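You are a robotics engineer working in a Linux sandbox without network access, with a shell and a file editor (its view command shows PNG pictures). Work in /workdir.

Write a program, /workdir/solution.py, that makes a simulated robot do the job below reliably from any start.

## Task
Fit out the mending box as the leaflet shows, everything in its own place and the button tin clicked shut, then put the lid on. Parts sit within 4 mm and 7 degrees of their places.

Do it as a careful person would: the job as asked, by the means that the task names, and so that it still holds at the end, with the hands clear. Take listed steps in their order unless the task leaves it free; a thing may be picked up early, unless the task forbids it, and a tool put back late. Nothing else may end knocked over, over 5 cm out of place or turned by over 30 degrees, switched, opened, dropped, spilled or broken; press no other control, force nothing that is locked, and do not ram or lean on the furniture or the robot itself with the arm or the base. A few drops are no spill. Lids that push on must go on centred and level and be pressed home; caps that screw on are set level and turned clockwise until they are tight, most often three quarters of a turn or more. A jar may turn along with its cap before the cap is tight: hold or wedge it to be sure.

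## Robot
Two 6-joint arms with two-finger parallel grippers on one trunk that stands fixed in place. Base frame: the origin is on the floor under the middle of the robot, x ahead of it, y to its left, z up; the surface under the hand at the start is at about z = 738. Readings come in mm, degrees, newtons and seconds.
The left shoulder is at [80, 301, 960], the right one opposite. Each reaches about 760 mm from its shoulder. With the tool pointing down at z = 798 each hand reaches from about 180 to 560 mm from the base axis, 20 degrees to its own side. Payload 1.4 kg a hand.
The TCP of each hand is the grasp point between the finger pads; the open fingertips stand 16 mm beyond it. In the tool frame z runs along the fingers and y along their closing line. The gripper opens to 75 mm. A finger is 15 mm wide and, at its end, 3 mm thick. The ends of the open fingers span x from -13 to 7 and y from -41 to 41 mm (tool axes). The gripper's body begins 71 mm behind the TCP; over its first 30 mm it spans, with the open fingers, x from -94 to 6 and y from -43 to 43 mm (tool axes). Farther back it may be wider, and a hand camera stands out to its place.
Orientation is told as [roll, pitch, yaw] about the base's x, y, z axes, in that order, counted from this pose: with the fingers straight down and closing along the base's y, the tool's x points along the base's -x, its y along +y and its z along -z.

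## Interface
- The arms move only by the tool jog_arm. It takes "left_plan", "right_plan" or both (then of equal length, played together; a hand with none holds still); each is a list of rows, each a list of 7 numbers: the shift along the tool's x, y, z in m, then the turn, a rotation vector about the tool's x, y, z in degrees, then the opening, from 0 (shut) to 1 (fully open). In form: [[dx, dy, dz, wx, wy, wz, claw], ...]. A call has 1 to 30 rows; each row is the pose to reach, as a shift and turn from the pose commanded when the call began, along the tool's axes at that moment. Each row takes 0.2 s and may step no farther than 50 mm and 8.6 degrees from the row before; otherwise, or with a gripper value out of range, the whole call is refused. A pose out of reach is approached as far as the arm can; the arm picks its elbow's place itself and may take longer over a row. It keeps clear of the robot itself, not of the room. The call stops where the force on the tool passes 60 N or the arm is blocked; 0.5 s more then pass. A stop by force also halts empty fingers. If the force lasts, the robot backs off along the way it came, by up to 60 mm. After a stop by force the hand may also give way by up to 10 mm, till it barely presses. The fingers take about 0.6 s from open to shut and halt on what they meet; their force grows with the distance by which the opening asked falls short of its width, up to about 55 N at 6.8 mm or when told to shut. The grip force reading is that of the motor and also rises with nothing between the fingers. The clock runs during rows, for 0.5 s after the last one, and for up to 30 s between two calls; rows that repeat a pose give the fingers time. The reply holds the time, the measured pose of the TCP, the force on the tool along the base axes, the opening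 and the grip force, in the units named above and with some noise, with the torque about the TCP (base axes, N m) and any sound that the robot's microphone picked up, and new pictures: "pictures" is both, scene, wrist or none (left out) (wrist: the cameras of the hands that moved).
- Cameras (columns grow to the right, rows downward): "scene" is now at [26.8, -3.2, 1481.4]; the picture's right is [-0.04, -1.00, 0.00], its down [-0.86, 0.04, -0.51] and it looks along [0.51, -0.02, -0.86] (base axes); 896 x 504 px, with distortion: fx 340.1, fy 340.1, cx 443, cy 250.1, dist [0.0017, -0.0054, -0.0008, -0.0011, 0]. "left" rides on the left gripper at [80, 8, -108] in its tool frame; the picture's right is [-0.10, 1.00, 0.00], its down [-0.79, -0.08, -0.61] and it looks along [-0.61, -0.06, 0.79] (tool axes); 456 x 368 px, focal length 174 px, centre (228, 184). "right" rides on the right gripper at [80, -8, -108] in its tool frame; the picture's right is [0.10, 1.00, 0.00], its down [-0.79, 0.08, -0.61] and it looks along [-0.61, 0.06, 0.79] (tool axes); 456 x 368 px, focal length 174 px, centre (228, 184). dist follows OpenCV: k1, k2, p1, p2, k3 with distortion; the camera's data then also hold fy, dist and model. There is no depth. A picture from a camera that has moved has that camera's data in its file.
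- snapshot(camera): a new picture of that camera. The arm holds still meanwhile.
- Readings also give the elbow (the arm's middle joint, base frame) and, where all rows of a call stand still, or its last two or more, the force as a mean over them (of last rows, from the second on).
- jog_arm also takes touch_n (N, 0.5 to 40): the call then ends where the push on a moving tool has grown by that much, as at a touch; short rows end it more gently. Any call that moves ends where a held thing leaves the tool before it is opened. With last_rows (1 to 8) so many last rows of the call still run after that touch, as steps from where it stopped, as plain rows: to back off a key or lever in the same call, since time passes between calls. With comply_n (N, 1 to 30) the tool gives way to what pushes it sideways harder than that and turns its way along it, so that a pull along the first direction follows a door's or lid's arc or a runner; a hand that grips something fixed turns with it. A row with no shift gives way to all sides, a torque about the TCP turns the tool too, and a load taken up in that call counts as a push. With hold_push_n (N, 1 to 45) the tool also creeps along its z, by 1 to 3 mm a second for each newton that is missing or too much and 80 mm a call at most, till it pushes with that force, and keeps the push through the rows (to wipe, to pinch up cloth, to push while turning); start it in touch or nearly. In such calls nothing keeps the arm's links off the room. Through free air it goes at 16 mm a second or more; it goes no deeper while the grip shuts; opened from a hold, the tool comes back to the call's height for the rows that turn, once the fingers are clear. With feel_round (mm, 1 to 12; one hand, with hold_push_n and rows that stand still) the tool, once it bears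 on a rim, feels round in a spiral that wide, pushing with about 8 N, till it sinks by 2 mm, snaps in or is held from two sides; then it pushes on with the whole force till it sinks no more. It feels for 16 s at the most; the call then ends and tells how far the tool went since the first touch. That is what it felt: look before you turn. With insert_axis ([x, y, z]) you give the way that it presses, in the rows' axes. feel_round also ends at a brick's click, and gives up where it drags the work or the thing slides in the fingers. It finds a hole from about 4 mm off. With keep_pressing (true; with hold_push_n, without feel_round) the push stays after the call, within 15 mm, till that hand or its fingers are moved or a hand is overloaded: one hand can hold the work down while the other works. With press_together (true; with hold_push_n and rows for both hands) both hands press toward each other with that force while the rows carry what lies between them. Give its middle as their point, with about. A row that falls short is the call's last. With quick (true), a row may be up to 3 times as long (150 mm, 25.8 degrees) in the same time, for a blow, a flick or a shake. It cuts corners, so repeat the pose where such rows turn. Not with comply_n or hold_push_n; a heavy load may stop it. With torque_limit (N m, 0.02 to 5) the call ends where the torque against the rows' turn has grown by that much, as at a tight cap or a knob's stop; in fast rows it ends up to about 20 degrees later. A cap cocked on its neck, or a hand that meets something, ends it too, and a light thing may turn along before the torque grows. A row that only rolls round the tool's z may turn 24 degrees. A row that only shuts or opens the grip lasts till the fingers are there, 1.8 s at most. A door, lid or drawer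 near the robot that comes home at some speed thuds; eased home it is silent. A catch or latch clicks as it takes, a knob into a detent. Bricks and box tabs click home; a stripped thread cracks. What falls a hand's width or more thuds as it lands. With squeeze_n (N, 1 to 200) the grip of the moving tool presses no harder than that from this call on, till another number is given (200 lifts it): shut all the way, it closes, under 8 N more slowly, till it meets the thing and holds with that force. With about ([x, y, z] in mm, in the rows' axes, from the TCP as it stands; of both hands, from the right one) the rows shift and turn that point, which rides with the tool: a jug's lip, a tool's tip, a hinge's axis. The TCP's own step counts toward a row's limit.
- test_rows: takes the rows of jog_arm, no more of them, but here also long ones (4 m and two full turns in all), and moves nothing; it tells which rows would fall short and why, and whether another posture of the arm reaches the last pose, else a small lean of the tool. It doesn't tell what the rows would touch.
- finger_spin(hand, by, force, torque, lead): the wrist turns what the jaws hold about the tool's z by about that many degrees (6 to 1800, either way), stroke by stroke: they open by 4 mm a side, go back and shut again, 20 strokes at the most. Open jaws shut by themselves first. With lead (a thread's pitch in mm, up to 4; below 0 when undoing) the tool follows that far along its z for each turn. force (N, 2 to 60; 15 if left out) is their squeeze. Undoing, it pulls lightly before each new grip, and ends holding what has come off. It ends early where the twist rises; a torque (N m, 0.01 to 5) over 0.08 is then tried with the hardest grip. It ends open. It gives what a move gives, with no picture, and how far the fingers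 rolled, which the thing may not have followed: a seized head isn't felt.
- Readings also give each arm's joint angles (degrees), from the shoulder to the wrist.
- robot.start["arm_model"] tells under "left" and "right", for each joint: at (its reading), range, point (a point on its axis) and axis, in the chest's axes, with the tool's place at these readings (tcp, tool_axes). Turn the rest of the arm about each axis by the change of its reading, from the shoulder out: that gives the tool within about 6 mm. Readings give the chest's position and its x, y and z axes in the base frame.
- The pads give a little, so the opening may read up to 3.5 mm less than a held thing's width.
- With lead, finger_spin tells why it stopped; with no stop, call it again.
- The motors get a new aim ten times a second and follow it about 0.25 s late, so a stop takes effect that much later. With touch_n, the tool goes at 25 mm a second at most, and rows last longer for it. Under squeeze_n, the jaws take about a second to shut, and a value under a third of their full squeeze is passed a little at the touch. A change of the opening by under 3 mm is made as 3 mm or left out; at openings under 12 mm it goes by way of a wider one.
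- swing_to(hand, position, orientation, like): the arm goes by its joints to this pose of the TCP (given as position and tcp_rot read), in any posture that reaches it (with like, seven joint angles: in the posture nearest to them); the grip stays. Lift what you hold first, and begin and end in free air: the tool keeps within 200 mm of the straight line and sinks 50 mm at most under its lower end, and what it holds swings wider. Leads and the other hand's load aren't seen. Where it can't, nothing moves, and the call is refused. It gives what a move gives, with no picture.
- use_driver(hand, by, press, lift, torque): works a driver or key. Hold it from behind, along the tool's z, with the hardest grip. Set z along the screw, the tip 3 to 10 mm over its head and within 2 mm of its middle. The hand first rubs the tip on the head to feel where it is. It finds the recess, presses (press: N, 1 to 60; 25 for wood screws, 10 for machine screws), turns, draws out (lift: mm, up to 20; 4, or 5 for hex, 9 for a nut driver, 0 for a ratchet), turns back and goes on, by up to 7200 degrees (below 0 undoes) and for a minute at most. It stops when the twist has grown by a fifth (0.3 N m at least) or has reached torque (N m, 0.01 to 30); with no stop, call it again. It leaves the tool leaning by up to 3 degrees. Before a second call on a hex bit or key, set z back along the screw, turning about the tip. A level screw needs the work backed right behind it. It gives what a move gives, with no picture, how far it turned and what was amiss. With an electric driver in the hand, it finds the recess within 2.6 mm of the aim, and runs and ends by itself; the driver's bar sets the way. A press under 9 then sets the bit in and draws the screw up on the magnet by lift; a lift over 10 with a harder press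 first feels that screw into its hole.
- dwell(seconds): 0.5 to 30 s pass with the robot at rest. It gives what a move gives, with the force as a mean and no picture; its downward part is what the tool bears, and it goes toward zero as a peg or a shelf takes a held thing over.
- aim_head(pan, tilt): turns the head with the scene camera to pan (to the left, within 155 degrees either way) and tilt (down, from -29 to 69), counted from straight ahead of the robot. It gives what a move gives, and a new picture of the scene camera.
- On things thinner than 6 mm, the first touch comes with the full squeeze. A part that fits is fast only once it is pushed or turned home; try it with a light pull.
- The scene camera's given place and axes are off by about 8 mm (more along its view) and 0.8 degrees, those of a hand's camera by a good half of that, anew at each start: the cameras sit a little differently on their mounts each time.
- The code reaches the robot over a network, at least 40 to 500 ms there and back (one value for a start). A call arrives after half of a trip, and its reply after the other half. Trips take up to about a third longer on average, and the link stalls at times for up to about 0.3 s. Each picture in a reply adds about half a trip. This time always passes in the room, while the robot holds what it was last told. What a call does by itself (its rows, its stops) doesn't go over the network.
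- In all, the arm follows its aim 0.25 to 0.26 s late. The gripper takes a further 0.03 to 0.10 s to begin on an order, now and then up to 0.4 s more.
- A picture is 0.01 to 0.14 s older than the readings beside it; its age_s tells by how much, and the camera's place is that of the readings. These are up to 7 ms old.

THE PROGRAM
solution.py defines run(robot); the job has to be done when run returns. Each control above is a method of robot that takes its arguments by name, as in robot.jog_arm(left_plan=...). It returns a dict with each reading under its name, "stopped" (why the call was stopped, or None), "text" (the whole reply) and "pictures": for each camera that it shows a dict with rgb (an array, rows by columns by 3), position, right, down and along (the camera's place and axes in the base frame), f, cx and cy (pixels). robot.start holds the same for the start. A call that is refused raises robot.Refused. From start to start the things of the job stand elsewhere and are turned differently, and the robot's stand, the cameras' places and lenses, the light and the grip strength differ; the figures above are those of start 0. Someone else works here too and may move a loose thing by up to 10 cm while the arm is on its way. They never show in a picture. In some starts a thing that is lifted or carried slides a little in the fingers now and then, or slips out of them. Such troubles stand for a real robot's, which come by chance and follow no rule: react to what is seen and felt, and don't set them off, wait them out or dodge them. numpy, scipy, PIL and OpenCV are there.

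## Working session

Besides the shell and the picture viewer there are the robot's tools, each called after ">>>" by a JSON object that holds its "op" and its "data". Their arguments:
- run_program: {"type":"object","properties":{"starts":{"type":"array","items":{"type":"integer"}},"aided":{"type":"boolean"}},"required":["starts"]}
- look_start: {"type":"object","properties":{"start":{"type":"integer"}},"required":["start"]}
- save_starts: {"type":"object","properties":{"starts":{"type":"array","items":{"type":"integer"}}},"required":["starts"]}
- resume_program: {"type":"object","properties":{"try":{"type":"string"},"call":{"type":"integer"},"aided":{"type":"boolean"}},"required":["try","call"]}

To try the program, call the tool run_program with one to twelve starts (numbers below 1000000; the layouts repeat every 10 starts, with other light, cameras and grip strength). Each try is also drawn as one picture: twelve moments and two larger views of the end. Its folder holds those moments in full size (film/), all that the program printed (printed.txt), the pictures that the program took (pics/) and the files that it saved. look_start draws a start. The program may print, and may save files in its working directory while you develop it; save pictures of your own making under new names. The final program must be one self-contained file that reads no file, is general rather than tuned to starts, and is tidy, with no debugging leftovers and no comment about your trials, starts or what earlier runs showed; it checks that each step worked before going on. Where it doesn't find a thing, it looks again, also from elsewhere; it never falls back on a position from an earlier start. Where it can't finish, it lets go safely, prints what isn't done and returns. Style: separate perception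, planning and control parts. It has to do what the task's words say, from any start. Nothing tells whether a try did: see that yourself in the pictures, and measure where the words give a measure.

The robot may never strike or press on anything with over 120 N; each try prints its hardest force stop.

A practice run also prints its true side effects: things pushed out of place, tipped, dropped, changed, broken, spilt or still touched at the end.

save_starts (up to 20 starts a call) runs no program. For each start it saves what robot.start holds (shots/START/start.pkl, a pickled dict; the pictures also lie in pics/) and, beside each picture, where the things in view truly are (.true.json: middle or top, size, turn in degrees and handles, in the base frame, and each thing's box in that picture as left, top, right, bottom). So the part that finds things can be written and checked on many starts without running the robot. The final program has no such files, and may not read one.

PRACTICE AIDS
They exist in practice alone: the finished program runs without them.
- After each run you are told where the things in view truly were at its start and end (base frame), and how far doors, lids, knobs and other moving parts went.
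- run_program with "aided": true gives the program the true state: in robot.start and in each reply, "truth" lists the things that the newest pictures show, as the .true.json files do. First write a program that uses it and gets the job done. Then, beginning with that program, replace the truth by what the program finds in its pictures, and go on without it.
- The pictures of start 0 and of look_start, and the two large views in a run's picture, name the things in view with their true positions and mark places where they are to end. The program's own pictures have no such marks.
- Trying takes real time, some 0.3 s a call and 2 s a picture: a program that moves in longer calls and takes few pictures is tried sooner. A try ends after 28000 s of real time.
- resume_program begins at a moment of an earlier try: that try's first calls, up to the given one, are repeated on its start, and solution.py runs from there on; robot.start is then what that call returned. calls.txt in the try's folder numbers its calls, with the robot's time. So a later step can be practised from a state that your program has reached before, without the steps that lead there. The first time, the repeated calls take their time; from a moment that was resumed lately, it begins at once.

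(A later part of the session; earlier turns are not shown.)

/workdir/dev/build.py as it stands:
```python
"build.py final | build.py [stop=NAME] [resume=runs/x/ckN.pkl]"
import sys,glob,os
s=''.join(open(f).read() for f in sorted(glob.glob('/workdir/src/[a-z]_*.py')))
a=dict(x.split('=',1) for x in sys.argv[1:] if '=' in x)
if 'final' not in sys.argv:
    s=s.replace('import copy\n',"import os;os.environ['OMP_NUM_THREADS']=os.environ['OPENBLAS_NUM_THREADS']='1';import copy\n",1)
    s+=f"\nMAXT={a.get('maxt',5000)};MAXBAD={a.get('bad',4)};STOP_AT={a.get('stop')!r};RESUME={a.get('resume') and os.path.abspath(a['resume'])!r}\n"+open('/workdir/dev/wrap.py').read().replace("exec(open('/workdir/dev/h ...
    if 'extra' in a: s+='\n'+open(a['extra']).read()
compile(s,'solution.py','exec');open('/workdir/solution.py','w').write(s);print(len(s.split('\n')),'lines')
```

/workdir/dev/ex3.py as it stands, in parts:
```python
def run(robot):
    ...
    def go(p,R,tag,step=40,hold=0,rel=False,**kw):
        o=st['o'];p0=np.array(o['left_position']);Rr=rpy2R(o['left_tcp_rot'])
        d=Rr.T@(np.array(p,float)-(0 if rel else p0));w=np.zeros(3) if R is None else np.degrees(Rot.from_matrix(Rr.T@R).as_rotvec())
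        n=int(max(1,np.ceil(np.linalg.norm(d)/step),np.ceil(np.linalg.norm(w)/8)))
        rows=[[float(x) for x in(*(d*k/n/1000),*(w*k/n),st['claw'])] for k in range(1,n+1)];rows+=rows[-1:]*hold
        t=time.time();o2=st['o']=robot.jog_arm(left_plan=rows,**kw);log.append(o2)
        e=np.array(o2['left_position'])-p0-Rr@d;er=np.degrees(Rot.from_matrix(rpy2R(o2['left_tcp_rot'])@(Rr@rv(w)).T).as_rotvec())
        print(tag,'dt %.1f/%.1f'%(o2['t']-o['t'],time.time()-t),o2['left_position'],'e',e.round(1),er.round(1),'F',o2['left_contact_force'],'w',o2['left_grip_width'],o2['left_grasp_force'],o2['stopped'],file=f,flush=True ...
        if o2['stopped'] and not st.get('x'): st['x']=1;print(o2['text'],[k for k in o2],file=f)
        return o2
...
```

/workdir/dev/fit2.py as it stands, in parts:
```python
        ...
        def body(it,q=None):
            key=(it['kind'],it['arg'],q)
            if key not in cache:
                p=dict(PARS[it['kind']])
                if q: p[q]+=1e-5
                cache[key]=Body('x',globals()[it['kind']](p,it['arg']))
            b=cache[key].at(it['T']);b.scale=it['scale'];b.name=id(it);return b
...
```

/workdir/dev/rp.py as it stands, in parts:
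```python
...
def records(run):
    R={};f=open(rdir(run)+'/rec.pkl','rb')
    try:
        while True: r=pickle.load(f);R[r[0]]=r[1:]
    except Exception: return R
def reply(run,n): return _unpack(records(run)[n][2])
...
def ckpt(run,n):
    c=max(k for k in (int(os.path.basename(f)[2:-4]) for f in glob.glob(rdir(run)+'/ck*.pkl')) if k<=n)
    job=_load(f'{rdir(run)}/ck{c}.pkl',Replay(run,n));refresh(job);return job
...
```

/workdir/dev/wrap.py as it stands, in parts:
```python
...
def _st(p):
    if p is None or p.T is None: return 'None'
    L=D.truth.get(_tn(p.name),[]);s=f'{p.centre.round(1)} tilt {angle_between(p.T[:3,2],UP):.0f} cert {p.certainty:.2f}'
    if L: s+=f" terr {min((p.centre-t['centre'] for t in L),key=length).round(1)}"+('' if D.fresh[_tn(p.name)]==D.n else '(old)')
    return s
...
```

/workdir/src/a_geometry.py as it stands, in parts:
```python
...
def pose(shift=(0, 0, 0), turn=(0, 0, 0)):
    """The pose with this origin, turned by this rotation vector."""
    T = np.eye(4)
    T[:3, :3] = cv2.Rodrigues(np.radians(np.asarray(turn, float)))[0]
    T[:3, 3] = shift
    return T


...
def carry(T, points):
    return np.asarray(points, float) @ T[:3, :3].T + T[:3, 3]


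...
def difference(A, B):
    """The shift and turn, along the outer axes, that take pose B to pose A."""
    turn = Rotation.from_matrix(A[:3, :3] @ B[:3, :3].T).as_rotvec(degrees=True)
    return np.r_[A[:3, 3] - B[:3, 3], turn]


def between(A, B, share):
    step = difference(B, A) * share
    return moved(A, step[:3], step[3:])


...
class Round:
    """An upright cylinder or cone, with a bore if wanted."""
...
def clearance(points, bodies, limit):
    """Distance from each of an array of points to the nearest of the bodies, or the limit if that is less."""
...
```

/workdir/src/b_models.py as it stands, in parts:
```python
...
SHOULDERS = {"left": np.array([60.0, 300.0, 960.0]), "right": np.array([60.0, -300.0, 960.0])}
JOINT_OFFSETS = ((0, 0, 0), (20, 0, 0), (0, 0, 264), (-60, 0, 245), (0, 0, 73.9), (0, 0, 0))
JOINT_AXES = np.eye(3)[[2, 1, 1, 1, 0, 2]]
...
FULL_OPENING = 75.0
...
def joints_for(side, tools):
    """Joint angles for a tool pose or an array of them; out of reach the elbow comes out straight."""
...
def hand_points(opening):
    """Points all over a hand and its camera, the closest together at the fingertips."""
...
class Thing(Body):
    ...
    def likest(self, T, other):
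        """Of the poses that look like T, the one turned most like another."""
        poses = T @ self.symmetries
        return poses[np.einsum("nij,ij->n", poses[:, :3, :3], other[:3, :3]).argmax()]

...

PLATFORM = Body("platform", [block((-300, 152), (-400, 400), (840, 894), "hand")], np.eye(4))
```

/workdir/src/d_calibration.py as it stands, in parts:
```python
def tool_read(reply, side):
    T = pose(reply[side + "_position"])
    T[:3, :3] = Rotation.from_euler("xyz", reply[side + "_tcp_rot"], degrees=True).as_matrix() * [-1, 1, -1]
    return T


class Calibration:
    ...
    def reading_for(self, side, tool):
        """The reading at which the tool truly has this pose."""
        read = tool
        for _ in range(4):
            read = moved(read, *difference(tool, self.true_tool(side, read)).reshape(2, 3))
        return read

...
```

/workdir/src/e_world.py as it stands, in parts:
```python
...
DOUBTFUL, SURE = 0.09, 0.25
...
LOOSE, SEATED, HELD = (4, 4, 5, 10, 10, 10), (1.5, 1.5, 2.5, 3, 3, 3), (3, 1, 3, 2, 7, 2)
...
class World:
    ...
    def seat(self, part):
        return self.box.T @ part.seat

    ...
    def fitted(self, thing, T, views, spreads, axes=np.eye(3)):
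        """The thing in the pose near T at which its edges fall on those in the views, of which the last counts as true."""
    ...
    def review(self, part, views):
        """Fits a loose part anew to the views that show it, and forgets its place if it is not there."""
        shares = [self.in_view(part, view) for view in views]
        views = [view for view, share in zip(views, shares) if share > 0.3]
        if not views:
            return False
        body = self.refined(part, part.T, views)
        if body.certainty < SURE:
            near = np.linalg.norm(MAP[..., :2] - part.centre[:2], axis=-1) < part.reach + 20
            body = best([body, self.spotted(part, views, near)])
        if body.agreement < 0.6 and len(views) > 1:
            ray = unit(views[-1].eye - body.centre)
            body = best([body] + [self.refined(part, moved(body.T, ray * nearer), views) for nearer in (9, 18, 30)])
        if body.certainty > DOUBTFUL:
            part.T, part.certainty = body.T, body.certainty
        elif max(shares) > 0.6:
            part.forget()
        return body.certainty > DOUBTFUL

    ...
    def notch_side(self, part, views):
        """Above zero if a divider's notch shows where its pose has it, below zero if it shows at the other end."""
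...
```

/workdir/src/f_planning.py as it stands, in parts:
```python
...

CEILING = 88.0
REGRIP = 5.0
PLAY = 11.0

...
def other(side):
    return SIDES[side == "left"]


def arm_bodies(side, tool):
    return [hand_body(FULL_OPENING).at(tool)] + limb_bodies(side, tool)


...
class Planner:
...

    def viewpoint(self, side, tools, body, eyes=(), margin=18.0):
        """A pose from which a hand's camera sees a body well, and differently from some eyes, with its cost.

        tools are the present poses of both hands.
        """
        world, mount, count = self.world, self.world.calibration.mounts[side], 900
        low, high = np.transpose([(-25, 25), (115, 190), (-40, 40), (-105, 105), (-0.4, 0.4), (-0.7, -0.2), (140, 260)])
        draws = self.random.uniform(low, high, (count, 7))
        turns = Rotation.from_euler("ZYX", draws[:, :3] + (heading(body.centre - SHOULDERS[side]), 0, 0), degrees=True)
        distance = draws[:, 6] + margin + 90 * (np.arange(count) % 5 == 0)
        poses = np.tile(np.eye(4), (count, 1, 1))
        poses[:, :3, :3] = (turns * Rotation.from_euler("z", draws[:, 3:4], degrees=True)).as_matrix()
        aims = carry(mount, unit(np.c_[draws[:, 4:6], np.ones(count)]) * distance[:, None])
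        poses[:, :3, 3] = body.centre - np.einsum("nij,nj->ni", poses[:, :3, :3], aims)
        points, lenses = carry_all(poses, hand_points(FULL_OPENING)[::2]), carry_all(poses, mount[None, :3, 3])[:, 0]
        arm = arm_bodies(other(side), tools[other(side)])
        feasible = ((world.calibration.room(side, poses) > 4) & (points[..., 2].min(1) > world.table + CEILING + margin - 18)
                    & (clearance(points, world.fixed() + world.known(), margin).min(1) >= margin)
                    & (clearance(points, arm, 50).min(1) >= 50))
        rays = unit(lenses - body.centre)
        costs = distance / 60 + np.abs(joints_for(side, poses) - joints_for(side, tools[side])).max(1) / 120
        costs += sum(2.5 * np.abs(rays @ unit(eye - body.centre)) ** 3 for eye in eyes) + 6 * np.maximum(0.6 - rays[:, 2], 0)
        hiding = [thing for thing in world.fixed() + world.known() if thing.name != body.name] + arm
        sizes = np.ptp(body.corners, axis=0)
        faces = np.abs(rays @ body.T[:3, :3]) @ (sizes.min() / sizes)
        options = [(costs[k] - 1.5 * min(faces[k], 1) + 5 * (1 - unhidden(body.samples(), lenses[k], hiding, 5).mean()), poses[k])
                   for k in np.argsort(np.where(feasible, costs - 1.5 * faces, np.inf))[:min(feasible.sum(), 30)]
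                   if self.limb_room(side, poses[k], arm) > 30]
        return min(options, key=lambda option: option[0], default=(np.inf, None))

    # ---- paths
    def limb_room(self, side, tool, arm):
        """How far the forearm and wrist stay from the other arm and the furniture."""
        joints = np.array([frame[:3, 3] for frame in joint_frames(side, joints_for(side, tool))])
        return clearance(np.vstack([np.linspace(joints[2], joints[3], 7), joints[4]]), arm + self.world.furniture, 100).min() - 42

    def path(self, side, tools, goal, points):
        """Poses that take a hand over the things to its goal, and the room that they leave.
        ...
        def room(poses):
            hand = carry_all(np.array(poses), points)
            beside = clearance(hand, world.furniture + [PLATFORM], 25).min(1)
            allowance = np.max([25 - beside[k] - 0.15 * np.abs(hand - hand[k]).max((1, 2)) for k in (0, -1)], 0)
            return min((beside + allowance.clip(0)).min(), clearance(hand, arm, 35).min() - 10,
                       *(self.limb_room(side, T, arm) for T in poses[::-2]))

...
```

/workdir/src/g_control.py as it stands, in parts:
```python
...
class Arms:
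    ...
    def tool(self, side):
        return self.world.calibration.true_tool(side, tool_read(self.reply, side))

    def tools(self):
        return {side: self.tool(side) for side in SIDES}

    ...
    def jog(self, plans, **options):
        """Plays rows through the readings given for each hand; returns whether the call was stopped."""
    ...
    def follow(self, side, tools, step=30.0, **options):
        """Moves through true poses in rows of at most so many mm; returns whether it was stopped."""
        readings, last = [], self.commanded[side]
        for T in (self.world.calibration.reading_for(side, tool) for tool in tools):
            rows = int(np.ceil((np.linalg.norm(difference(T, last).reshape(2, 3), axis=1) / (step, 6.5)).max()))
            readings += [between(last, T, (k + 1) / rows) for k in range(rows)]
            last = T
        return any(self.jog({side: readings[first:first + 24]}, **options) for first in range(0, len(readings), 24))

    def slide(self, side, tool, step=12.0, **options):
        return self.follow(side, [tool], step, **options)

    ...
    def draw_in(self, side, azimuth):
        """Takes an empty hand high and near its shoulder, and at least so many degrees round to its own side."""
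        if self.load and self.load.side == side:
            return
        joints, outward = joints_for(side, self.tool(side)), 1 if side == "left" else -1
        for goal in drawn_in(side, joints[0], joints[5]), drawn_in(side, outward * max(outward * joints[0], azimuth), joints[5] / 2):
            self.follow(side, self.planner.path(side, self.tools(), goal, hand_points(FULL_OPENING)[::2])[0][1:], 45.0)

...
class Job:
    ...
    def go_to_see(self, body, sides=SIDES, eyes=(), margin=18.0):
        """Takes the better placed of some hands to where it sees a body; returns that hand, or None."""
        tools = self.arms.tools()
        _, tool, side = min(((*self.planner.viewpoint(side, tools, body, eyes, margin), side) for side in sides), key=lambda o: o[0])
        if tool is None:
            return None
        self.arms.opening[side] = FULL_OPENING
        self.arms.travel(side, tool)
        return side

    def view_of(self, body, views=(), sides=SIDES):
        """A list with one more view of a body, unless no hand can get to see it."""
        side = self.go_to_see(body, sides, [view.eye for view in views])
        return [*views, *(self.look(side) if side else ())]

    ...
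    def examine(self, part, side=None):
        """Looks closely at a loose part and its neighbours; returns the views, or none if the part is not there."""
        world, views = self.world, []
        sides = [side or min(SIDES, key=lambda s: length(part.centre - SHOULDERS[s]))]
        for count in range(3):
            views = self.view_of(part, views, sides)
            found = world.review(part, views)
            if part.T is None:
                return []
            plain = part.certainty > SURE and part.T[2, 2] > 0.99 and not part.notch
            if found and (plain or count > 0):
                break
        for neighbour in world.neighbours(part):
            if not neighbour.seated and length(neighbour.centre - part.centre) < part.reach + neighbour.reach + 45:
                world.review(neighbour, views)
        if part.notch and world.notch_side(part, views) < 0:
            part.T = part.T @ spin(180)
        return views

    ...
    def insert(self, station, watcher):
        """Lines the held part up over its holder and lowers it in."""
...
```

View /workdir/v/a.png

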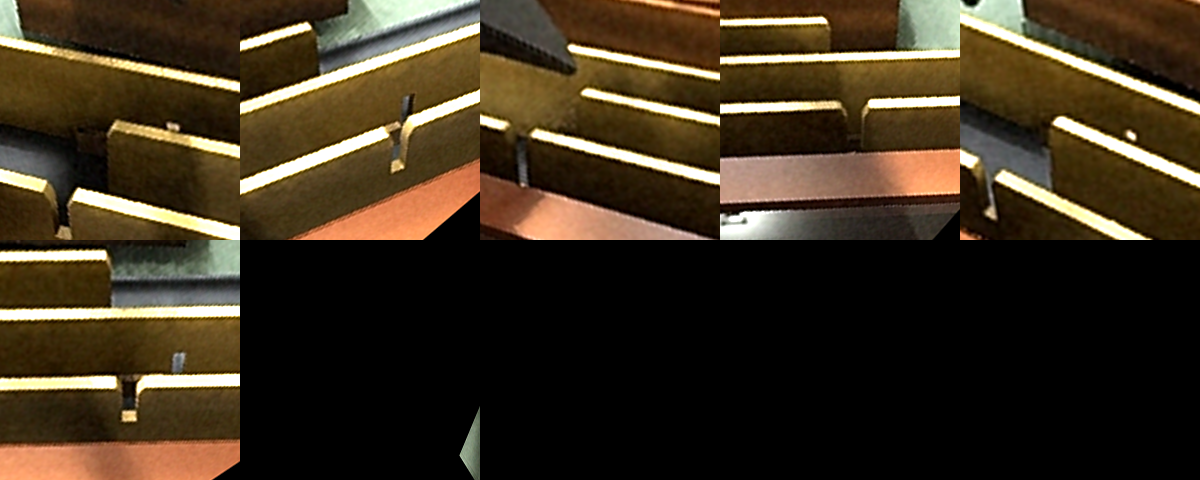

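```bash
cd /workdir && python - <<'E'
import sys;sys.path.insert(0,'/workdir/dev');from ed import *
sub('g_control.py','''        for count in range(3):
            views = self.view_of(part, views, sides)''','''        for count in range(4):
            views = self.view_of(part, views, sides)''','''            plain = part.certainty > SURE and part.T[2, 2] > 0.99 and not part.notch
            if found and (plain or count > 0):
''','''            plain = part.certainty > SURE and abs(part.T[2, 2]) > 0.99
            if found and (abs(world.notch_side(part, views)) > 0.6 if part.notch else plain or count > 0):
''')
E
cat > dev/lg.sh <<'E'
#!/bin/bash
# lg.sh run from to [j] : compact log
awk -v a=${2:-0} -v b=${3:-99999} '($1+0>=a && $1+0<=b) || $1+0==0' /workdir/runs/$1*/log.txt | grep -vE "${4:+^$}${4:- \. (jog|aim)|viewpoint|> (advance|find)|register .* surprise [12]?[0-9]\.}" | sed -E 's/ +/ /g; s/\[ /\[/g; s/ \]/\]/g; s/\. / /g; s/\.\]/]/g; s/ \[[0-4]\.[0-9]s\]//; s/^ ?([0-9]+) [0-9]+s/\1/; s/ scale [0-9.]+//; s/(width [0-9]+)\.[0-9]+/\1/' | cut -c1-${W:-200}
E
chmod +x dev/lg.sh; python dev/build.py stop="black reel" resume=runs/007_start3/ck47.pkl maxt=900
```

```text
2238 lines
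```

>>> {"op": "resume_program", "data": {"try": "007_start3", "call": 47, "aided": true}}

```text
start 3: the program ran to its end; ended at 206 s after 15 calls; force stops 0; side effects: mb long is still touched; picture: runs/008_start3/film.png
truly, at the start (base frame, mm): mending box middle [407.0, 14.0, 772.0], turned -109.0 degrees; long divider middle [347.0, -236.0, 770.0], turned -16.0 degrees; short divider middle [319.0, -171.0, 770.0], turned -16.0 degrees; short divider middle [398.0, -222.0, 770.0], turned -16.0 degrees; mending box lid middle [315.0, -347.0, 781.0], turned -16.0 degrees; white thread reel middle [489.0, 215.0, 775.0], turned -105.0 degrees; yellow thread reel middle [439.0, 221.0, 775.0], turned -150.0 degrees; red thread reel middle [688.0, 293.0, 769.0], turned 36.0 degrees; green thread reel middle [524.0, 346.0, 775.0], turned -105.0 degrees; blue thread reel middle [591.0, 238.0, 775.0], turned 166.0 degrees; black thread reel middle [788.0, 337.0, 769.0], turned 4.0 degrees; gold thimble middle [382.0, 233.0, 758.0], turned 164.0 degrees; silver thimble middle [428.0, 469.0, 760.0], turned 7.0 degrees; green needle case middle [427.0, 325.0, 781.0], turned 15.0 degrees; purple needle case middle [490.0, 456.0, 781.0], turned -76.0 degrees; pin cushion middle [541.0, 411.0, 776.0], turned -105.0 degrees
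truly, at the end (base frame, mm): mending box middle [407.0, 14.0, 772.0], turned -109.0 degrees; long divider middle [428.0, 8.0, 853.0], turned 70.0 degrees; short divider middle [319.0, -171.0, 770.0], turned -16.0 degrees; short divider middle [398.0, -222.0, 770.0], turned -16.0 degrees; mending box lid middle [315.0, -347.0, 781.0], turned -16.0 degrees; white thread reel middle [489.0, 215.0, 775.0], turned -105.0 degrees; red thread reel middle [688.0, 293.0, 769.0], turned 36.0 degrees; blue thread reel middle [591.0, 238.0, 775.0], turned 166.0 degrees; black thread reel middle [788.0, 337.0, 769.0], turned 4.0 degrees; gold thimble middle [382.0, 233.0, 758.0], turned 164.0 degrees; pin cushion middle [541.0, 411.0, 776.0], turned -105.0 degrees; button tin middle [507.0, 280.0, 772.0], turned -105.0 degrees; tape measure middle [362.0, 344.0, 774.0], turned -59.0 degrees; mending box leaflet middle [704.0, -67.0, 880.0], turned -109.0 degrees; notions tray middle [477.0, 327.0, 761.0], turned -105.0 degrees; divider tray middle [328.0, -302.0, 751.0], turned -106.0 degrees
 jog
    self.reply = self.robot.jog_arm(**options)
                 ~~~~~~~~~~~~~~~~~~^^^^^^^^^^^
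  File "solution.py", line 2166, in call
    o=getattr(s.r,name)(**kw);_seen(name,kw,o);pickle.dump((D.n,name,kw,_pack(o)),s.f);s.f.flush();return o
           ~~~~~~~~~~~~^^
Refused: row 1 steps farther than a row can; nothing moved
```

```bash
cd /workdir && dev/lg.sh 008 0 999 j | grep -v '^ *[~^]' | head -48
```

```text
47 ATTEMPT long divider 0 real 92 cpu 1
47 > advance
47 > find
47 viewpoint right cost 2.3 [366 -191 851] tilt 37
48  jog r 18 [362.7, -189.0, 858.9] F [1.1, 0.8, -1.2] w 75.0 
49  jog r 1 {'pictures': 'wrist'} [362.6, -189.0, 858.8] F [1.1, 0.7, -0.1] w 75.0 
49 register right agr 0.87 surprise 7.2 box [409.9 15 741.3 -109.3]
49 review long divider True [348.5 -236.1 768.1] tilt 0 cert 0.29 terr [1.5 -0.1 -1.9]
49 review short divider 1 True [313.3 -161.6 761.1] tilt 4 cert 0.24 terr [-5.7 9.4 -8.9]
49 review short divider 2 True [400.7 -222.9 768.7] tilt 0 cert 0.19 terr [2.7 -0.9 -1.3]
49 pick long divider cost 2.9 right [348 -236 785] tilt 7 width 4 stations 1
49 > take
50  jog r 24 [346.2, -234.8, 832.7] F [0.4, 0.1, -0.1] w 19.1 
51  jog r 1 {'pictures': 'wrist'} [346.1, -234.8, 832.8] F [-0.5, 0.0, 0.9] w 19.1 
51 review long divider True [348.3 -235.7 767.7] tilt 0 cert 0.37 terr [1.3 0.3 -2.3]
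52  jog r 1 [345.7, -235.0, 825.9] F [-0.7, 0.6, 0.4] w 19.1 
53  jog r 8 {'touch_n': 5} [346.5, -234.7, 787.3] F [0.1, 0.5, 0.2] w 19.1 
53 lower 0.9
54  jog r 1 {'pictures': 'wrist'} [346.5, -234.7, 787.4] F [-0.7, -0.8, 0.5] w 19.1 
54 review long divider True [348.9 -235.5 767.4] tilt 0 cert 0.32 terr [1.9 0.5 -2.6]
55  jog r 1 {'touch_n': 5} [346.6, -234.3, 786.7] F [-0.4, -0.7, 0.8] w 19.1 
55 lower 0.3
56  jog r 1 {'squeeze_n': 35} [347.4, -234.9, 786.1] F [-0.1, 0.2, 0.8] w 3.4 
57  jog r 9 [347.0, -235.6, 868.8] F [0.3, 0.4, -1.8] w 3.4 
57 > bring
57 put cost 1.0 [429 8 790] tilt 7 onward 0.0 tilt 0
57 path right room -16
58  jog l 21 [286.4, 150.4, 975.1] F [1.1, -0.4, -0.6] w 75.0 
59  jog l 10 [331.2, 305.4, 973.9] F [0.9, 0.2, 1.1] w 75.0 
60  jog r 19 [426.9, 16.2, 873.8] F [-1.2, -1.2, -0.6] w 3.4 
60 viewpoint left cost 3.9 [285 18 889] tilt 45
60 path left room 13
60 path left room 13
60 path left room 13
61  jog l 24 [222.2, 74.3, 975.7] F [0.8, 0.3, -1.6] w 75.0 left hand out of reach, approached as far as the arm can: row 16 (row 16: the arm would meet the other arm; short by 3.0 mm and 1.0 degrees)
Traceback (most recent call last):
 File "solution.py", line 2229, in run
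 try: _run(Rec(robot))
 File "solution.py", line 2123, in run
 job.fit_out()
 File "solution.py", line 2103, in fit_out
 self.attempt(min(pending, key=self.urgency))
 File "solution.py", line 2184, in g
 try: r=f(s,*a,**k)
 File "solution.py", line 2114, in attempt
 self.advance(part)
 File "solution.py", line 2184, in g
 try: r=f(s,*a,**k)
```

```bash
cd /workdir && cat > /tmp/t.py <<'E'
exec(open('/workdir/dev/rp.py').read())
o=reply('008',61);print([l for l in o['text'].split('\n') if 'reach' in l or 'joint a' in l],o['stopped'])
o0=reply('008',60);T0=tool_read(o0,'left');R=tool_read(o0,'right');arm=arm_bodies('right',R)
job=ckpt('008',47)
for k,r in enumerate(records('008')[61][1]['left_plan']):
    T=T0@pose(np.array(r[:3])*1000,r[3:6])
    if k>11: print(k+1,T[:3,3].round(),joints_for('left',T).round(),[round(clearance(carry(T,hand_points(75)),[b],200).min()) for b in arm],round(job.planner.limb_room('left',T,arm)))
E
python /tmp/t.py; ls runs/008_start3/film
```

```text
['left_joint angles: [58.3, 1.9, 0.0, 102.8, 67.5, 88.2, -34.0]', 'left hand out of reach, approached as far as the arm can: row 16 (row 16: the arm would meet the other arm; short by 3.0 mm and 1.0 degrees)', 'right_joint angles: [42.8, 52.8, 0.0, 51.4, 66.2, 88.8, -27.4]'] None
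13 [258. 109. 975.] [-47.   2. 103.  68.   2.  29.] [54, 108, 40, 47, 67] 58
14 [246.  96. 975.] [-52.   2. 103.  68.   2.  31.] [59, 99, 40, 68, 74] 58
15 [232.  83. 976.] [-56.   2. 103.  68.   1.  33.] [64, 86, 42, 90, 88] 58
16 [218.  72. 976.] [-60.   2. 103.  68.   1.  34.] [69, 76, 46, 109, 104] 58
17 [203.  61. 976.] [-64.   2. 103.  68.   1.  36.] [75, 69, 52, 123, 121] 58
18 [187.  51. 976.] [-68.   2. 103.  68.   1.  38.] [84, 67, 59, 137, 140] 58
19 [181.  36. 967.] [-72.   3. 105.  64.  -1.  39.] [85, 66, 65, 148, 152] 58
20 [190.  31. 958.] [-72.   3. 106.  60.  -4.  39.] [78, 64, 63, 143, 146] 58
21 [200.  26. 949.] [-72.   4. 108.  56.  -6.  39.] [72, 63, 62, 138, 139] 58
22 [209.  21. 941.] [-72.   4. 110.  52.  -9.  39.] [66, 63, 63, 134, 134] 58
23 [217.  18. 933.] [-72.   5. 112.  48. -11.  39.] [61, 64, 64, 130, 128] 58
24 [226.  15. 926.] [-72.   6. 114.  44. -14.  39.] [57, 66, 66, 126, 122] 58
00_0s.png
01_15s.png
02_48s.png
03_67s.png
04_79s.png
05_99s.png
06_113s.png
07_127s.png
08_144s.png
09_159s.png
10_189s.png
11_206s.png
```

```bash
cd /workdir && python - <<'E'
import sys;sys.path.insert(0,'/workdir/dev');from ed import *
cut('g_control.py','        readings, last = [], self.commanded[side]','    def slide','''        ahead = [self.world.calibration.reading_for(side, tool) for tool in tools]
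        while ahead:
            readings = []
            for last, T in zip([self.commanded[side]] + ahead, ahead):
                rows = int(np.ceil((np.linalg.norm(difference(T, last).reshape(2, 3), axis=1) / (step, 6.5)).max()))
                readings += [between(last, T, (k + 1) / rows) for k in range(rows)]
            if readings and self.jog({side: readings[:24]}, **options):
                return True
            ahead = readings[24:]
        return False

''')
sub('g_control.py','self.planner.viewpoint(side, tools, body, eyes, margin)','self.planner.viewpoint(side, tools, body, eyes, margin, bool(self.arms.load))')
sub('b_models.py','(840, 894), "hand")]','(840, 894), "hand"), Round((894, 1250), 25, "hand")]')
sub('f_planning.py','eyes=(), margin=18.0):','eyes=(), margin=18.0, busy=False):','''        tools are the present poses of both hands.
''','''        tools are the present poses of both hands; busy tells that the other one cannot make way.
''','''        arm = arm_bodies(other(side), tools[other(side)])
        feasible''','''        arm = arm_bodies(other(side), tools[other(side)]) if busy else []
        feasible''','(clearance(points, arm, 50).min(1) >= 50))','(clearance(points, arm, APART + 25).min(1) >= APART + 25))',
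'''        costs = distance / 60 + np.abs(joints_for(side, poses) - joints_for(side, tools[side])).max(1) / 120
''','''        joints = joints_for(side, poses)
        costs = distance / 60 + np.abs(joints - joints_for(side, tools[side])).max(1) / 120 + (-OUTWARD[side] * joints[:, 0] / 45).clip(0) ** 3
''','''                   if self.limb_room(side, poses[k], arm) > 30]
        return min(options, key=lambda option: option[0], default=(np.inf, None))
''','''                   if self.limb_room(side, poses[k], arm) > 20]
        options.sort(key=lambda option: option[0])
        return next((option for option in options[:8] if not busy or self.path(
            side, tools, option[1], hand_points(FULL_OPENING)[::2])[1] > 18), (np.inf, None))
''','''        return clearance(np.vstack([np.linspace(joints[2], joints[3], 7), joints[4]]), arm + self.world.furniture, 100).min() - 42
''','''        points = np.vstack([np.linspace(joints[2], joints[3], 7), joints[4]])
        return min(clearance(points, arm, 150).min() - APART, clearance(points, self.world.furniture, 100).min()) - 42
''','clearance(hand, arm, 35).min() - 10','clearance(hand, arm, APART + 25).min() - APART','CEILING = 88.0\n','CEILING = 88.0\nAPART = 42.0\n')
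sub('b_models.py','JOINT_OFFSETS = (','OUTWARD = {"left": 1, "right": -1}\nJOINT_OFFSETS = (')
sub('g_control.py','joints, outward = joints_for(side, self.tool(side)), 1 if side == "left" else -1','joints, outward = joints_for(side, self.tool(side)), OUTWARD[side]')
sub('e_world.py','''        if body.certainty < SURE:
            near''','''        if body.certainty < (SURE if body.agreement < 0.65 else DOUBTFUL):
            near''')
sub('/workdir/dev/hooks.py','''off seat {difference(p.likest(r.T,s.seat(p)),s.seat(p))} {_st(r)}\'''','''off seat {difference(p.likest(r.T,s.seat(p)),s.seat(p))} own-only {difference(s.fitted(p,p.T,V[-1:],HELD,T[:3,:3]).T,r.T) if len(V)>1 else 0} {_st(r).split("terr")[-1]}\'''')
E
python dev/build.py stop="black reel" resume=runs/007_start3/ck47.pkl maxt=900
```

```text
2248 lines
```

>>> {"op": "resume_program", "data": {"try": "007_start3", "call": 47, "aided": true}}

```text
start 3: the program ran to its end; ended at 332 s after 76 calls; force stops 0; side effects: none; picture: runs/009_start3/film.png
truly, at the start (base frame, mm): mending box middle [407.0, 14.0, 772.0], turned -109.0 degrees; long divider middle [347.0, -236.0, 770.0], turned -16.0 degrees; short divider middle [319.0, -171.0, 770.0], turned -16.0 degrees; short divider middle [398.0, -222.0, 770.0], turned -16.0 degrees; mending box lid middle [315.0, -347.0, 781.0], turned -16.0 degrees; white thread reel middle [489.0, 215.0, 775.0], turned -105.0 degrees; yellow thread reel middle [439.0, 221.0, 775.0], turned -150.0 degrees; red thread reel middle [688.0, 293.0, 769.0], turned 36.0 degrees; green thread reel middle [524.0, 346.0, 775.0], turned -105.0 degrees; blue thread reel middle [591.0, 238.0, 775.0], turned 166.0 degrees; black thread reel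 middle [788.0, 337.0, 769.0], turned 4.0 degrees; gold thimble middle [382.0, 233.0, 758.0], turned 164.0 degrees; silver thimble middle [428.0, 469.0, 760.0], turned 7.0 degrees; green needle case middle [427.0, 325.0, 781.0], turned 15.0 degrees; purple needle case middle [490.0, 456.0, 781.0], turned -76.0 degrees; pin cushion middle [541.0, 411.0, 776.0], turned -105.0 degrees
truly, at the end (base frame, mm): mending box middle [407.0, 14.0, 772.0], turned -109.0 degrees; long divider middle [427.0, 8.0, 774.0], turned 71.0 degrees; short divider middle [423.0, 57.0, 774.0], turned -19.0 degrees; short divider middle [393.0, -29.0, 774.0], turned -19.0 degrees; mending box lid middle [315.0, -347.0, 781.0], turned -16.0 degrees; white thread reel middle [489.0, 215.0, 775.0], turned -105.0 degrees; yellow thread reel middle [439.0, 221.0, 775.0], turned -150.0 degrees; red thread reel middle [688.0, 293.0, 769.0], turned 36.0 degrees; green thread reel middle [524.0, 346.0, 775.0], turned -105.0 degrees; blue thread reel middle [591.0, 238.0, 775.0], turned 166.0 degrees; black thread reel middle [788.0, 337.0, 769.0], turned 4.0 degrees; gold thimble middle [382.0, 233.0, 758.0], turned 164.0 degrees; silver thimble middle [428.0, 469.0, 760.0], turned 7.0 degrees; green needle case middle [427.0, 325.0, 781.0], turned 15.0 degrees; button tin middle [507.0, 280.0, 772.0], turned -105.0 degrees; tape measure middle [362.0, 344.0, 774.0], turned -59.0 degrees
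stopped
```

```bash
cd /workdir && dev/lg.sh 009 57 999 | grep -v review
```

```text
57 > bring
57 put cost 1.0 [429 7 790] tilt 7 onward 0.0 tilt 0
57 path right room -48
60 path left room 1
60 path left room -0
60 path left room 7
60 path left room 16
62 in_hand long divider agr 0.58 moved(tool) [0.6 -0.1 -0.3 0.1 0.3 0.3] off seat [1.1 -0.4 78.2 -0.2 -0.2 -0.6] own-only [0.7 2.2 -1.9 2.5 -1.2 -0.1] [3 2 -2.1]
62 > insert
64 in_hand long divider agr 0.73 moved(tool) [1.4 -0 -0.2 -0 -0 0] off seat [0.2 -2.3 48.9 -0.2 -0.2 -0.3] own-only [1.4 4 -1.4 3.1 -1.3 -0.2] [2.1 0.1 -2.4]
66 in_hand long divider agr 0.81 moved(tool) [-0.2 0 -0.2 -0 0 -0] off seat [1.1 0.1 49.4 0 0 0.1] own-only [0.6 2.1 -1.5 1.7 -0.7 -0.1] [2.1 0.4 -1.9]
70 lower 3.0
73 > check
73 check_seat long divider True off [1 1.3 -0.3 0.1 -0.2 0] [430 9.3 772.5] tilt 0 cert 0.34 terr [3 1.3 -1.5]
73 ATTEMPT short divider 1 0 real 67 cpu 7
75 notch_side 1.03
75 notch_side 1.03
75 pick short divider 1 cost 3.6 right [313 -169 780] tilt 8 width 4 stations 1
75 > take
80 lower 0.7
82 lower 1.0
84 > bring
84 put cost 2.3 [417 60 785] tilt 8 onward 0.0 tilt 0
84 path right room -16
91 in_hand short divider 1 agr 0.66 moved(tool) [-0.6 -0.1 -0.6 -0 -0.5 0.2] off seat [1.6 -1.4 79.6 -0.2 -0.2 -0.1] own-only [0.2 0.2 -3 0.6 1.8 0.2] [2.8 0.7 -1.7]
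91 > insert
93 in_hand short divider 1 agr 0.70 moved(tool) [1 -0.2 -0.3 0.2 0.6 -0.2] off seat [-2 -1.3 46.9 -0.3 0.8 0.1] own-only [0.9 0.3 -2.8 1.1 1.3 -0] [1.5 0.9 -1.3]
95 in_hand short divider 1 agr 0.67 moved(tool) [0.2 0.5 0.1 -0.6 0 0.1] off seat [-0 0.9 47.9 0.5 0.2 0.1] own-only [1.1 -0.4 -1.8 -1 -1.9 -0.3] [2.3 1.8 -1.3]
98 lower 3.6
101 > check
101 check_seat short divider 1 True off [1.9 -0.6 -0.3 0.3 -0.1 -0] [426.9 57.3 772.5] tilt 0 cert 0.41 terr [3.9 0.3 -1.5]
101 ATTEMPT short divider 2 0 real 133 cpu 16
103 notch_side 1.69
103 notch_side 1.69
103 pick short divider 2 cost 1.7 right [365 -212 785] tilt 0 width 4 stations 1
103 > take
107 lower 0.2
109 lower 0.3
111 > bring
111 put cost 0.8 [362 -16 790] tilt 0 onward 0.0 tilt 0
114 in_hand short divider 2 agr 0.63 moved(tool) [-0.9 -0.2 0 0 0.2 0.4] off seat [1.4 1.6 79.8 0.2 -0.1 -0.1] own-only [1.5 0.1 -0.5 -0.7 -1.8 0.4] [2.3 0.4 -1.5]
114 > insert
116 in_hand short divider 2 agr 0.78 moved(tool) [-0.1 -0.1 0 -0.1 0.3 0.1] off seat [0 -0 50.6 0.4 0.2 -0.2] own-only [1.8 0.1 0.1 -0.1 -0.6 0.5] [3.1 -0.2 -2.6]
120 lower 3.1
123 > check
123 check_seat short divider 2 True off [0.4 -0.6 -0.8 0.1 0 -0.1] [395.2 -28.8 771.9] tilt 0 cert 0.32 terr [2.2 0.2 -2.1]
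123 ATTEMPT black reel 0 real 175 cpu 23
123 END ['white reel', 'yellow reel', 'red reel', 'green reel', 'blue reel', 'black reel', 'green needle case', 'purple needle case', 'gold thimble', 'silver thimble', 'button tin', 'pin cushion', 'ti
```

```bash
cd /workdir && tail -2 runs/009_start3/calls.txt | cut -c1-150; python dev/build.py resume=runs/009_start3/ck123.pkl maxt=2400 bad=5
```

```text
122 330.7 s jog_arm
123 331.7 s jog_arm
2248 lines
```

>>> {"op": "resume_program", "data": {"try": "009_start3", "call": 123, "aided": true}}

```text
start 3: the program ran to its end; ended at 633 s after 142 calls; force stops 0; side effects: mb reel red is still touched; picture: runs/010_start3/film.png
truly, at the start (base frame, mm): mending box middle [407.0, 14.0, 772.0], turned -109.0 degrees; long divider middle [347.0, -236.0, 770.0], turned -16.0 degrees; short divider middle [319.0, -171.0, 770.0], turned -16.0 degrees; short divider middle [398.0, -222.0, 770.0], turned -16.0 degrees; mending box lid middle [315.0, -347.0, 781.0], turned -16.0 degrees; white thread reel middle [489.0, 215.0, 775.0], turned -105.0 degrees; yellow thread reel middle [439.0, 221.0, 775.0], turned -150.0 degrees; red thread reel middle [688.0, 293.0, 769.0], turned 36.0 degrees; green thread reel middle [524.0, 346.0, 775.0], turned -105.0 degrees; blue thread reel middle [591.0, 238.0, 775.0], turned 166.0 degrees; black thread reel middle [788.0, 337.0, 769.0], turned 4.0 degrees; gold thimble middle [382.0, 233.0, 758.0], turned 164.0 degrees; silver thimble middle [428.0, 469.0, 760.0], turned 7.0 degrees; green needle case middle [427.0, 325.0, 781.0], turned 15.0 degrees; purple needle case middle [490.0, 456.0, 781.0], turned -76.0 degrees; pin cushion middle [541.0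, 411.0, 776.0], turned -105.0 degrees
truly, at the end (base frame, mm): mending box middle [408.0, 14.0, 772.0], turned -109.0 degrees; long divider middle [427.0, 8.0, 774.0], turned 71.0 degrees; short divider middle [423.0, 57.0, 774.0], turned -19.0 degrees; short divider middle [393.0, -29.0, 774.0], turned -19.0 degrees; mending box lid middle [315.0, -347.0, 781.0], turned -16.0 degrees; white thread reel middle [489.0, 215.0, 775.0], turned -105.0 degrees; yellow thread reel middle [439.0, 221.0, 775.0], turned -150.0 degrees; red thread reel middle [299.0, 159.0, 875.0], turned -26.0 degrees; green thread reel middle [452.0, -23.0, 779.0], turned 64.0 degrees; blue thread reel middle [591.0, 238.0, 775.0], turned 166.0 degrees; black thread reel middle [421.0, -110.0, 779.0], turned 31.0 degrees; silver thimble middle [428.0, 469.0, 760.0], turned 7.0 degrees; button tin middle [507.0, 280.0, 772.0], turned -105.0 degrees; tape measure middle [362.0, 344.0, 774.0], turned -59.0 degrees; button tin lid middle [393.0, 451.0, 755.0], turned -105.0 degrees; mending box leaflet middle [704.0, -67.0, 880.0], turned -109.0 degrees
, in attempt
    self.recover()
    ~~~~~~~~~~~~^^
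  File "solution.py", line 2194, in g
    try: r=f(s,*a,**k)
           ~^^^^^^^^^^
  File "solution.py", line 2108, in recover
    self.set_down(self.bring(stations)[0].T)
                  ~~~~~~~~~~^^^^^^^^^^
  File "solution.py", line 2194, in g
    try: r=f(s,*a,**k)
           ~^^^^^^^^^^
  File "solution.py", line 2012, in bring
    raise Mishap("it cannot be put down as it is held")
<run_path>.Mishap: it cannot be put down as it is held
```

```bash
cd /workdir && W=175 dev/lg.sh 010 0 999 | grep -vE 'review.*True|path|^ *(File|self|try|job|raise|[~^])|> (take|check)'
```

```text
123 ATTEMPT black reel 0 real 154 cpu 4
127 pick black reel cost 13.7 left [781 339 791] tilt 60 width 26 stations 36 [6.5s]
131 lower -0.4
133 lower -1.3
135 > bring
135 put cost 6.2 [414 -113 801] tilt 60 onward 0.0 tilt 0
144 in_hand black reel agr 0.65 moved(tool) [-4 -0 -0.9 0.2 -0 -0.3] off seat [63.1 57.8 145.5 -3.9 9.1 0.3] own-only [1.4 0.6 -0 1.2 -2.3 -0] [5.4 0.4 0.9]
144 > insert
146 in_hand black reel agr 0.62 moved(tool) [1.2 0.5 -1.2 -0.7 3.2 1.2] off seat [-0.9 1.8 40.1 0.2 3.9 0.1] own-only [1.2 0.3 0.3 0.1 -2.6 0] [3.9 0.6 -0.1]
148 register left agr 0.56 surprise 37.8 box [409.4 14.9 741.3 -109.3]
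148 in_hand black reel agr 0.61 moved(tool) [0.5 -0.5 -1.1 0.5 3.3 -1.1] off seat [-0.3 2.6 37.8 -1.9 2.6 0] own-only [2.7 1.3 0.6 2 -3.4 0] [4.8 0.4 0.6]
150 register left agr 0.56 surprise 39.9 box [409.2 14.9 741.3 -109.3]
150 in_hand black reel agr 0.67 moved(tool) [-0.2 0 0.1 -0.1 -0.2 0.2] off seat [-0.3 2.7 37.9 -1.6 2.5 -0] own-only [2.5 1.1 0.4 1.6 -3.1 0] [4.7 0.4 0.6]
152 lower 42.5
155 in_hand black reel agr 0.62 moved(tool) [-0.5 0.3 1 -0.2 -4.2 0.4] off seat [1.1 1.3 45 0.4 -1.8 -0.1] own-only [1.2 0.6 0.4 1.2 -2.4 0.1] [2.9 0.2 -0.2]
157 in_hand black reel agr 0.64 moved(tool) [1 0.2 -0.9 -0.5 3 1] off seat [-1.8 -2.2 42.4 -0.6 3.1 -0.2] own-only [2.5 1 0.5 1.3 -4.3 0.1] [4.3 0.3 0.2]
159 register left agr 0.51 surprise 37.4 box [408.8 15 741.3 -109.2]
159 in_hand black reel agr 0.60 moved(tool) [-0.1 0.1 -0 -0.2 -0.6 0.5] off seat [1.8 2.3 40.9 0.6 0.2 0.3] own-only [1.9 0.8 0.5 1.1 -3.6 0.1] [3.4 0.1 -0.2]
166 lower 4.1
169 check_seat black reel True off [0.5 -0.8 -0.9 -0 -0.3 0] [422.8 -109.7 776.9] tilt 0 cert 0.05 terr [1.8 0.3 -2.1]
169 ATTEMPT green reel 0 real 247 cpu 18
178 review green needle case False [428.9 326.8 779.3] tilt 0 cert 0.56 terr [1.9 1.8 -1.7](old)
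178 pick green reel cost 2.2 left [526 345 799] tilt 15 width 26 stations 1
183 lower 0.9
185 lower 0.6
187 > bring
187 put cost 1.7 [453 -21 802] tilt 15 onward 0.0 tilt 0
192 in_hand green reel agr 0.45 moved(tool) [-1.1 1.4 -2.1 -1.3 -0 0.3] off seat [0.3 -0.5 81.7 -0.1 -1.3 -0.1] own-only [-2.3 0.4 -0.1 0.5 2.1 0] [3.7 2.6 -1.5]
192 > insert
194 in_hand green reel agr 0.51 moved(tool) [-5.4 -1.7 1.2 1.3 -4.7 -0.3] off seat [-3.9 -6.3 42.9 -4.3 2 -0.2] own-only [0.2 -0.2 0.3 -1 0.3 0] [1.2 -0.3 -2.4]
196 in_hand green reel agr 0.46 moved(tool) [-0.2 -0.3 -0.7 0.5 -1.1 -0.1] off seat [-0 1.2 40.3 -1.1 1 0.3] own-only [-0.1 -2.1 -1.8 -0.3 -0.5 0] [1.6 -0.3 -0.9]
198 in_hand green reel agr 0.53 moved(tool) [-0.3 -0.2 -0.4 -0 -0.5 0] off seat [-0.4 -0.8 42.2 -0.8 0.2 0.1] own-only [-0.1 -1.4 -1.8 0.3 -0.5 0] [0.9 -0.5 -1]
201 lower 18.9
204 in_hand green reel agr 0.48 moved(tool) [-1 0.1 0.5 -0.1 -0.9 0] off seat [-1.3 -0.3 36.9 -0.5 0 -0.1] own-only [0.2 -2.1 -1.9 -0.4 -0.8 0] [2.1 -0.2 -1.2]
207 lower 40.0
210 in_hand green reel agr 0.50 moved(tool) [-0.1 -0 0.1 0.1 -0.1 -0] off seat [-1.2 0.7 37.5 0.2 0.5 -0.2] own-only [0.6 -2 -2 -0.2 -1.3 -0] [1.5 -0.6 -0.7]
213 lower 2.8
216 check_seat green reel True off [0.7 -0.4 -0.1 -1.2 -0.3 0] [454 -23.1 777.7] tilt 1 cert -0.10 terr [3 -0.1 -1.3]
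216 ATTEMPT red reel 0 real 345 cpu 34
221 pick red reel cost 3.5 left [690 294 788] tilt 38 width 26 stations 1
225 lower 1.7
227 lower 1.1
229 > bring
229 put cost 2.6 [468 19 796] tilt 38 onward 0.0 tilt 0
232 in_hand NONE
232 > insert
234 in_hand NONE
237 lower 38.0
240 in_hand NONE
242 in_hand NONE
246 lower 37.4
249 in_hand NONE
253 lower 36.9
256 in_hand NONE
261 lower 12.5
262 MISHAP insert it does not go into its holder
262 > recover
263 > bring
263 put cost 7.9 [300 146 786] tilt 38 onward 6.9 tilt 0
265 in_hand red reel agr 0.42 moved(tool) [8.7 -0.9 -49.5 0.7 71.7 -2.5] off seat [-164.7 164.2 111.8 72.2 -5.4 -1.6] own-only 0 [1.8 -2.8 -3.8]
265 put cost inf None
265 MISHAP bring it cannot be put down as it is held
Traceback (most recent call last):

During handling of the above exception, another exception occurred:

Traceback (most recent call last):
265 END ['white reel', 'yellow reel', 'red reel', 'blue reel', 'green needle case', 'purple needle case', 'gold thimble', 'silver thimble', 'button tin', 'pin cushion', 'tin l
```

```bash
cd /workdir && ls && wc -l src/*.py dev/*.py dev/*.sh && ls runs
```

```text
crop.py
dev
pics
runs
shots
solution.py
src
start0
v
   305 src/a_geometry.py
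   294 src/b_models.py
   192 src/c_vision.py
   199 src/c_vision2.py
   142 src/d_calibration.py
   341 src/e_world.py
   262 src/f_planning.py
   401 src/g_control.py
    23 dev/armfit.py
    43 dev/armfit2.py
    31 dev/armfit3.py
    32 dev/ba0.py
    71 dev/boxfit.py
     9 dev/build.py
    37 dev/cal1.py
    22 dev/cal2.py
    15 dev/cal3.py
    33 dev/cal4.py
    19 dev/cal5.py
    27 dev/cal6.py
    50 dev/det1.py
    13 dev/det2.py
    11 dev/det3.py
    56 dev/dv.py
    11 dev/ed.py
    26 dev/ex1.py
    47 dev/ex2.py
    32 dev/ex3.py
    71 dev/fit2.py
    25 dev/fit3.py
    17 dev/hand1.py
    11 dev/hand2.py
    25 dev/hand3.py
    23 dev/hand4.py
    35 dev/hand5.py
    18 dev/hooks.py
    47 dev/kin0.py
    11 dev/mont.py
    26 dev/paint.py
    13 dev/paint2.py
    45 dev/rp.py
    35 dev/shapes.py
    12 dev/stat.py
     7 dev/t1.py
    91 dev/wrap.py
     3 dev/lg.sh
  3259 total
002_start3
003_start3
004_start0
004_start1
004_start2
004_start3
004_start4
004_start5
004_start6
004_start7
004_start8
004_start9
005_start5
007_start3
008_start3
009_start3
010_start3
```

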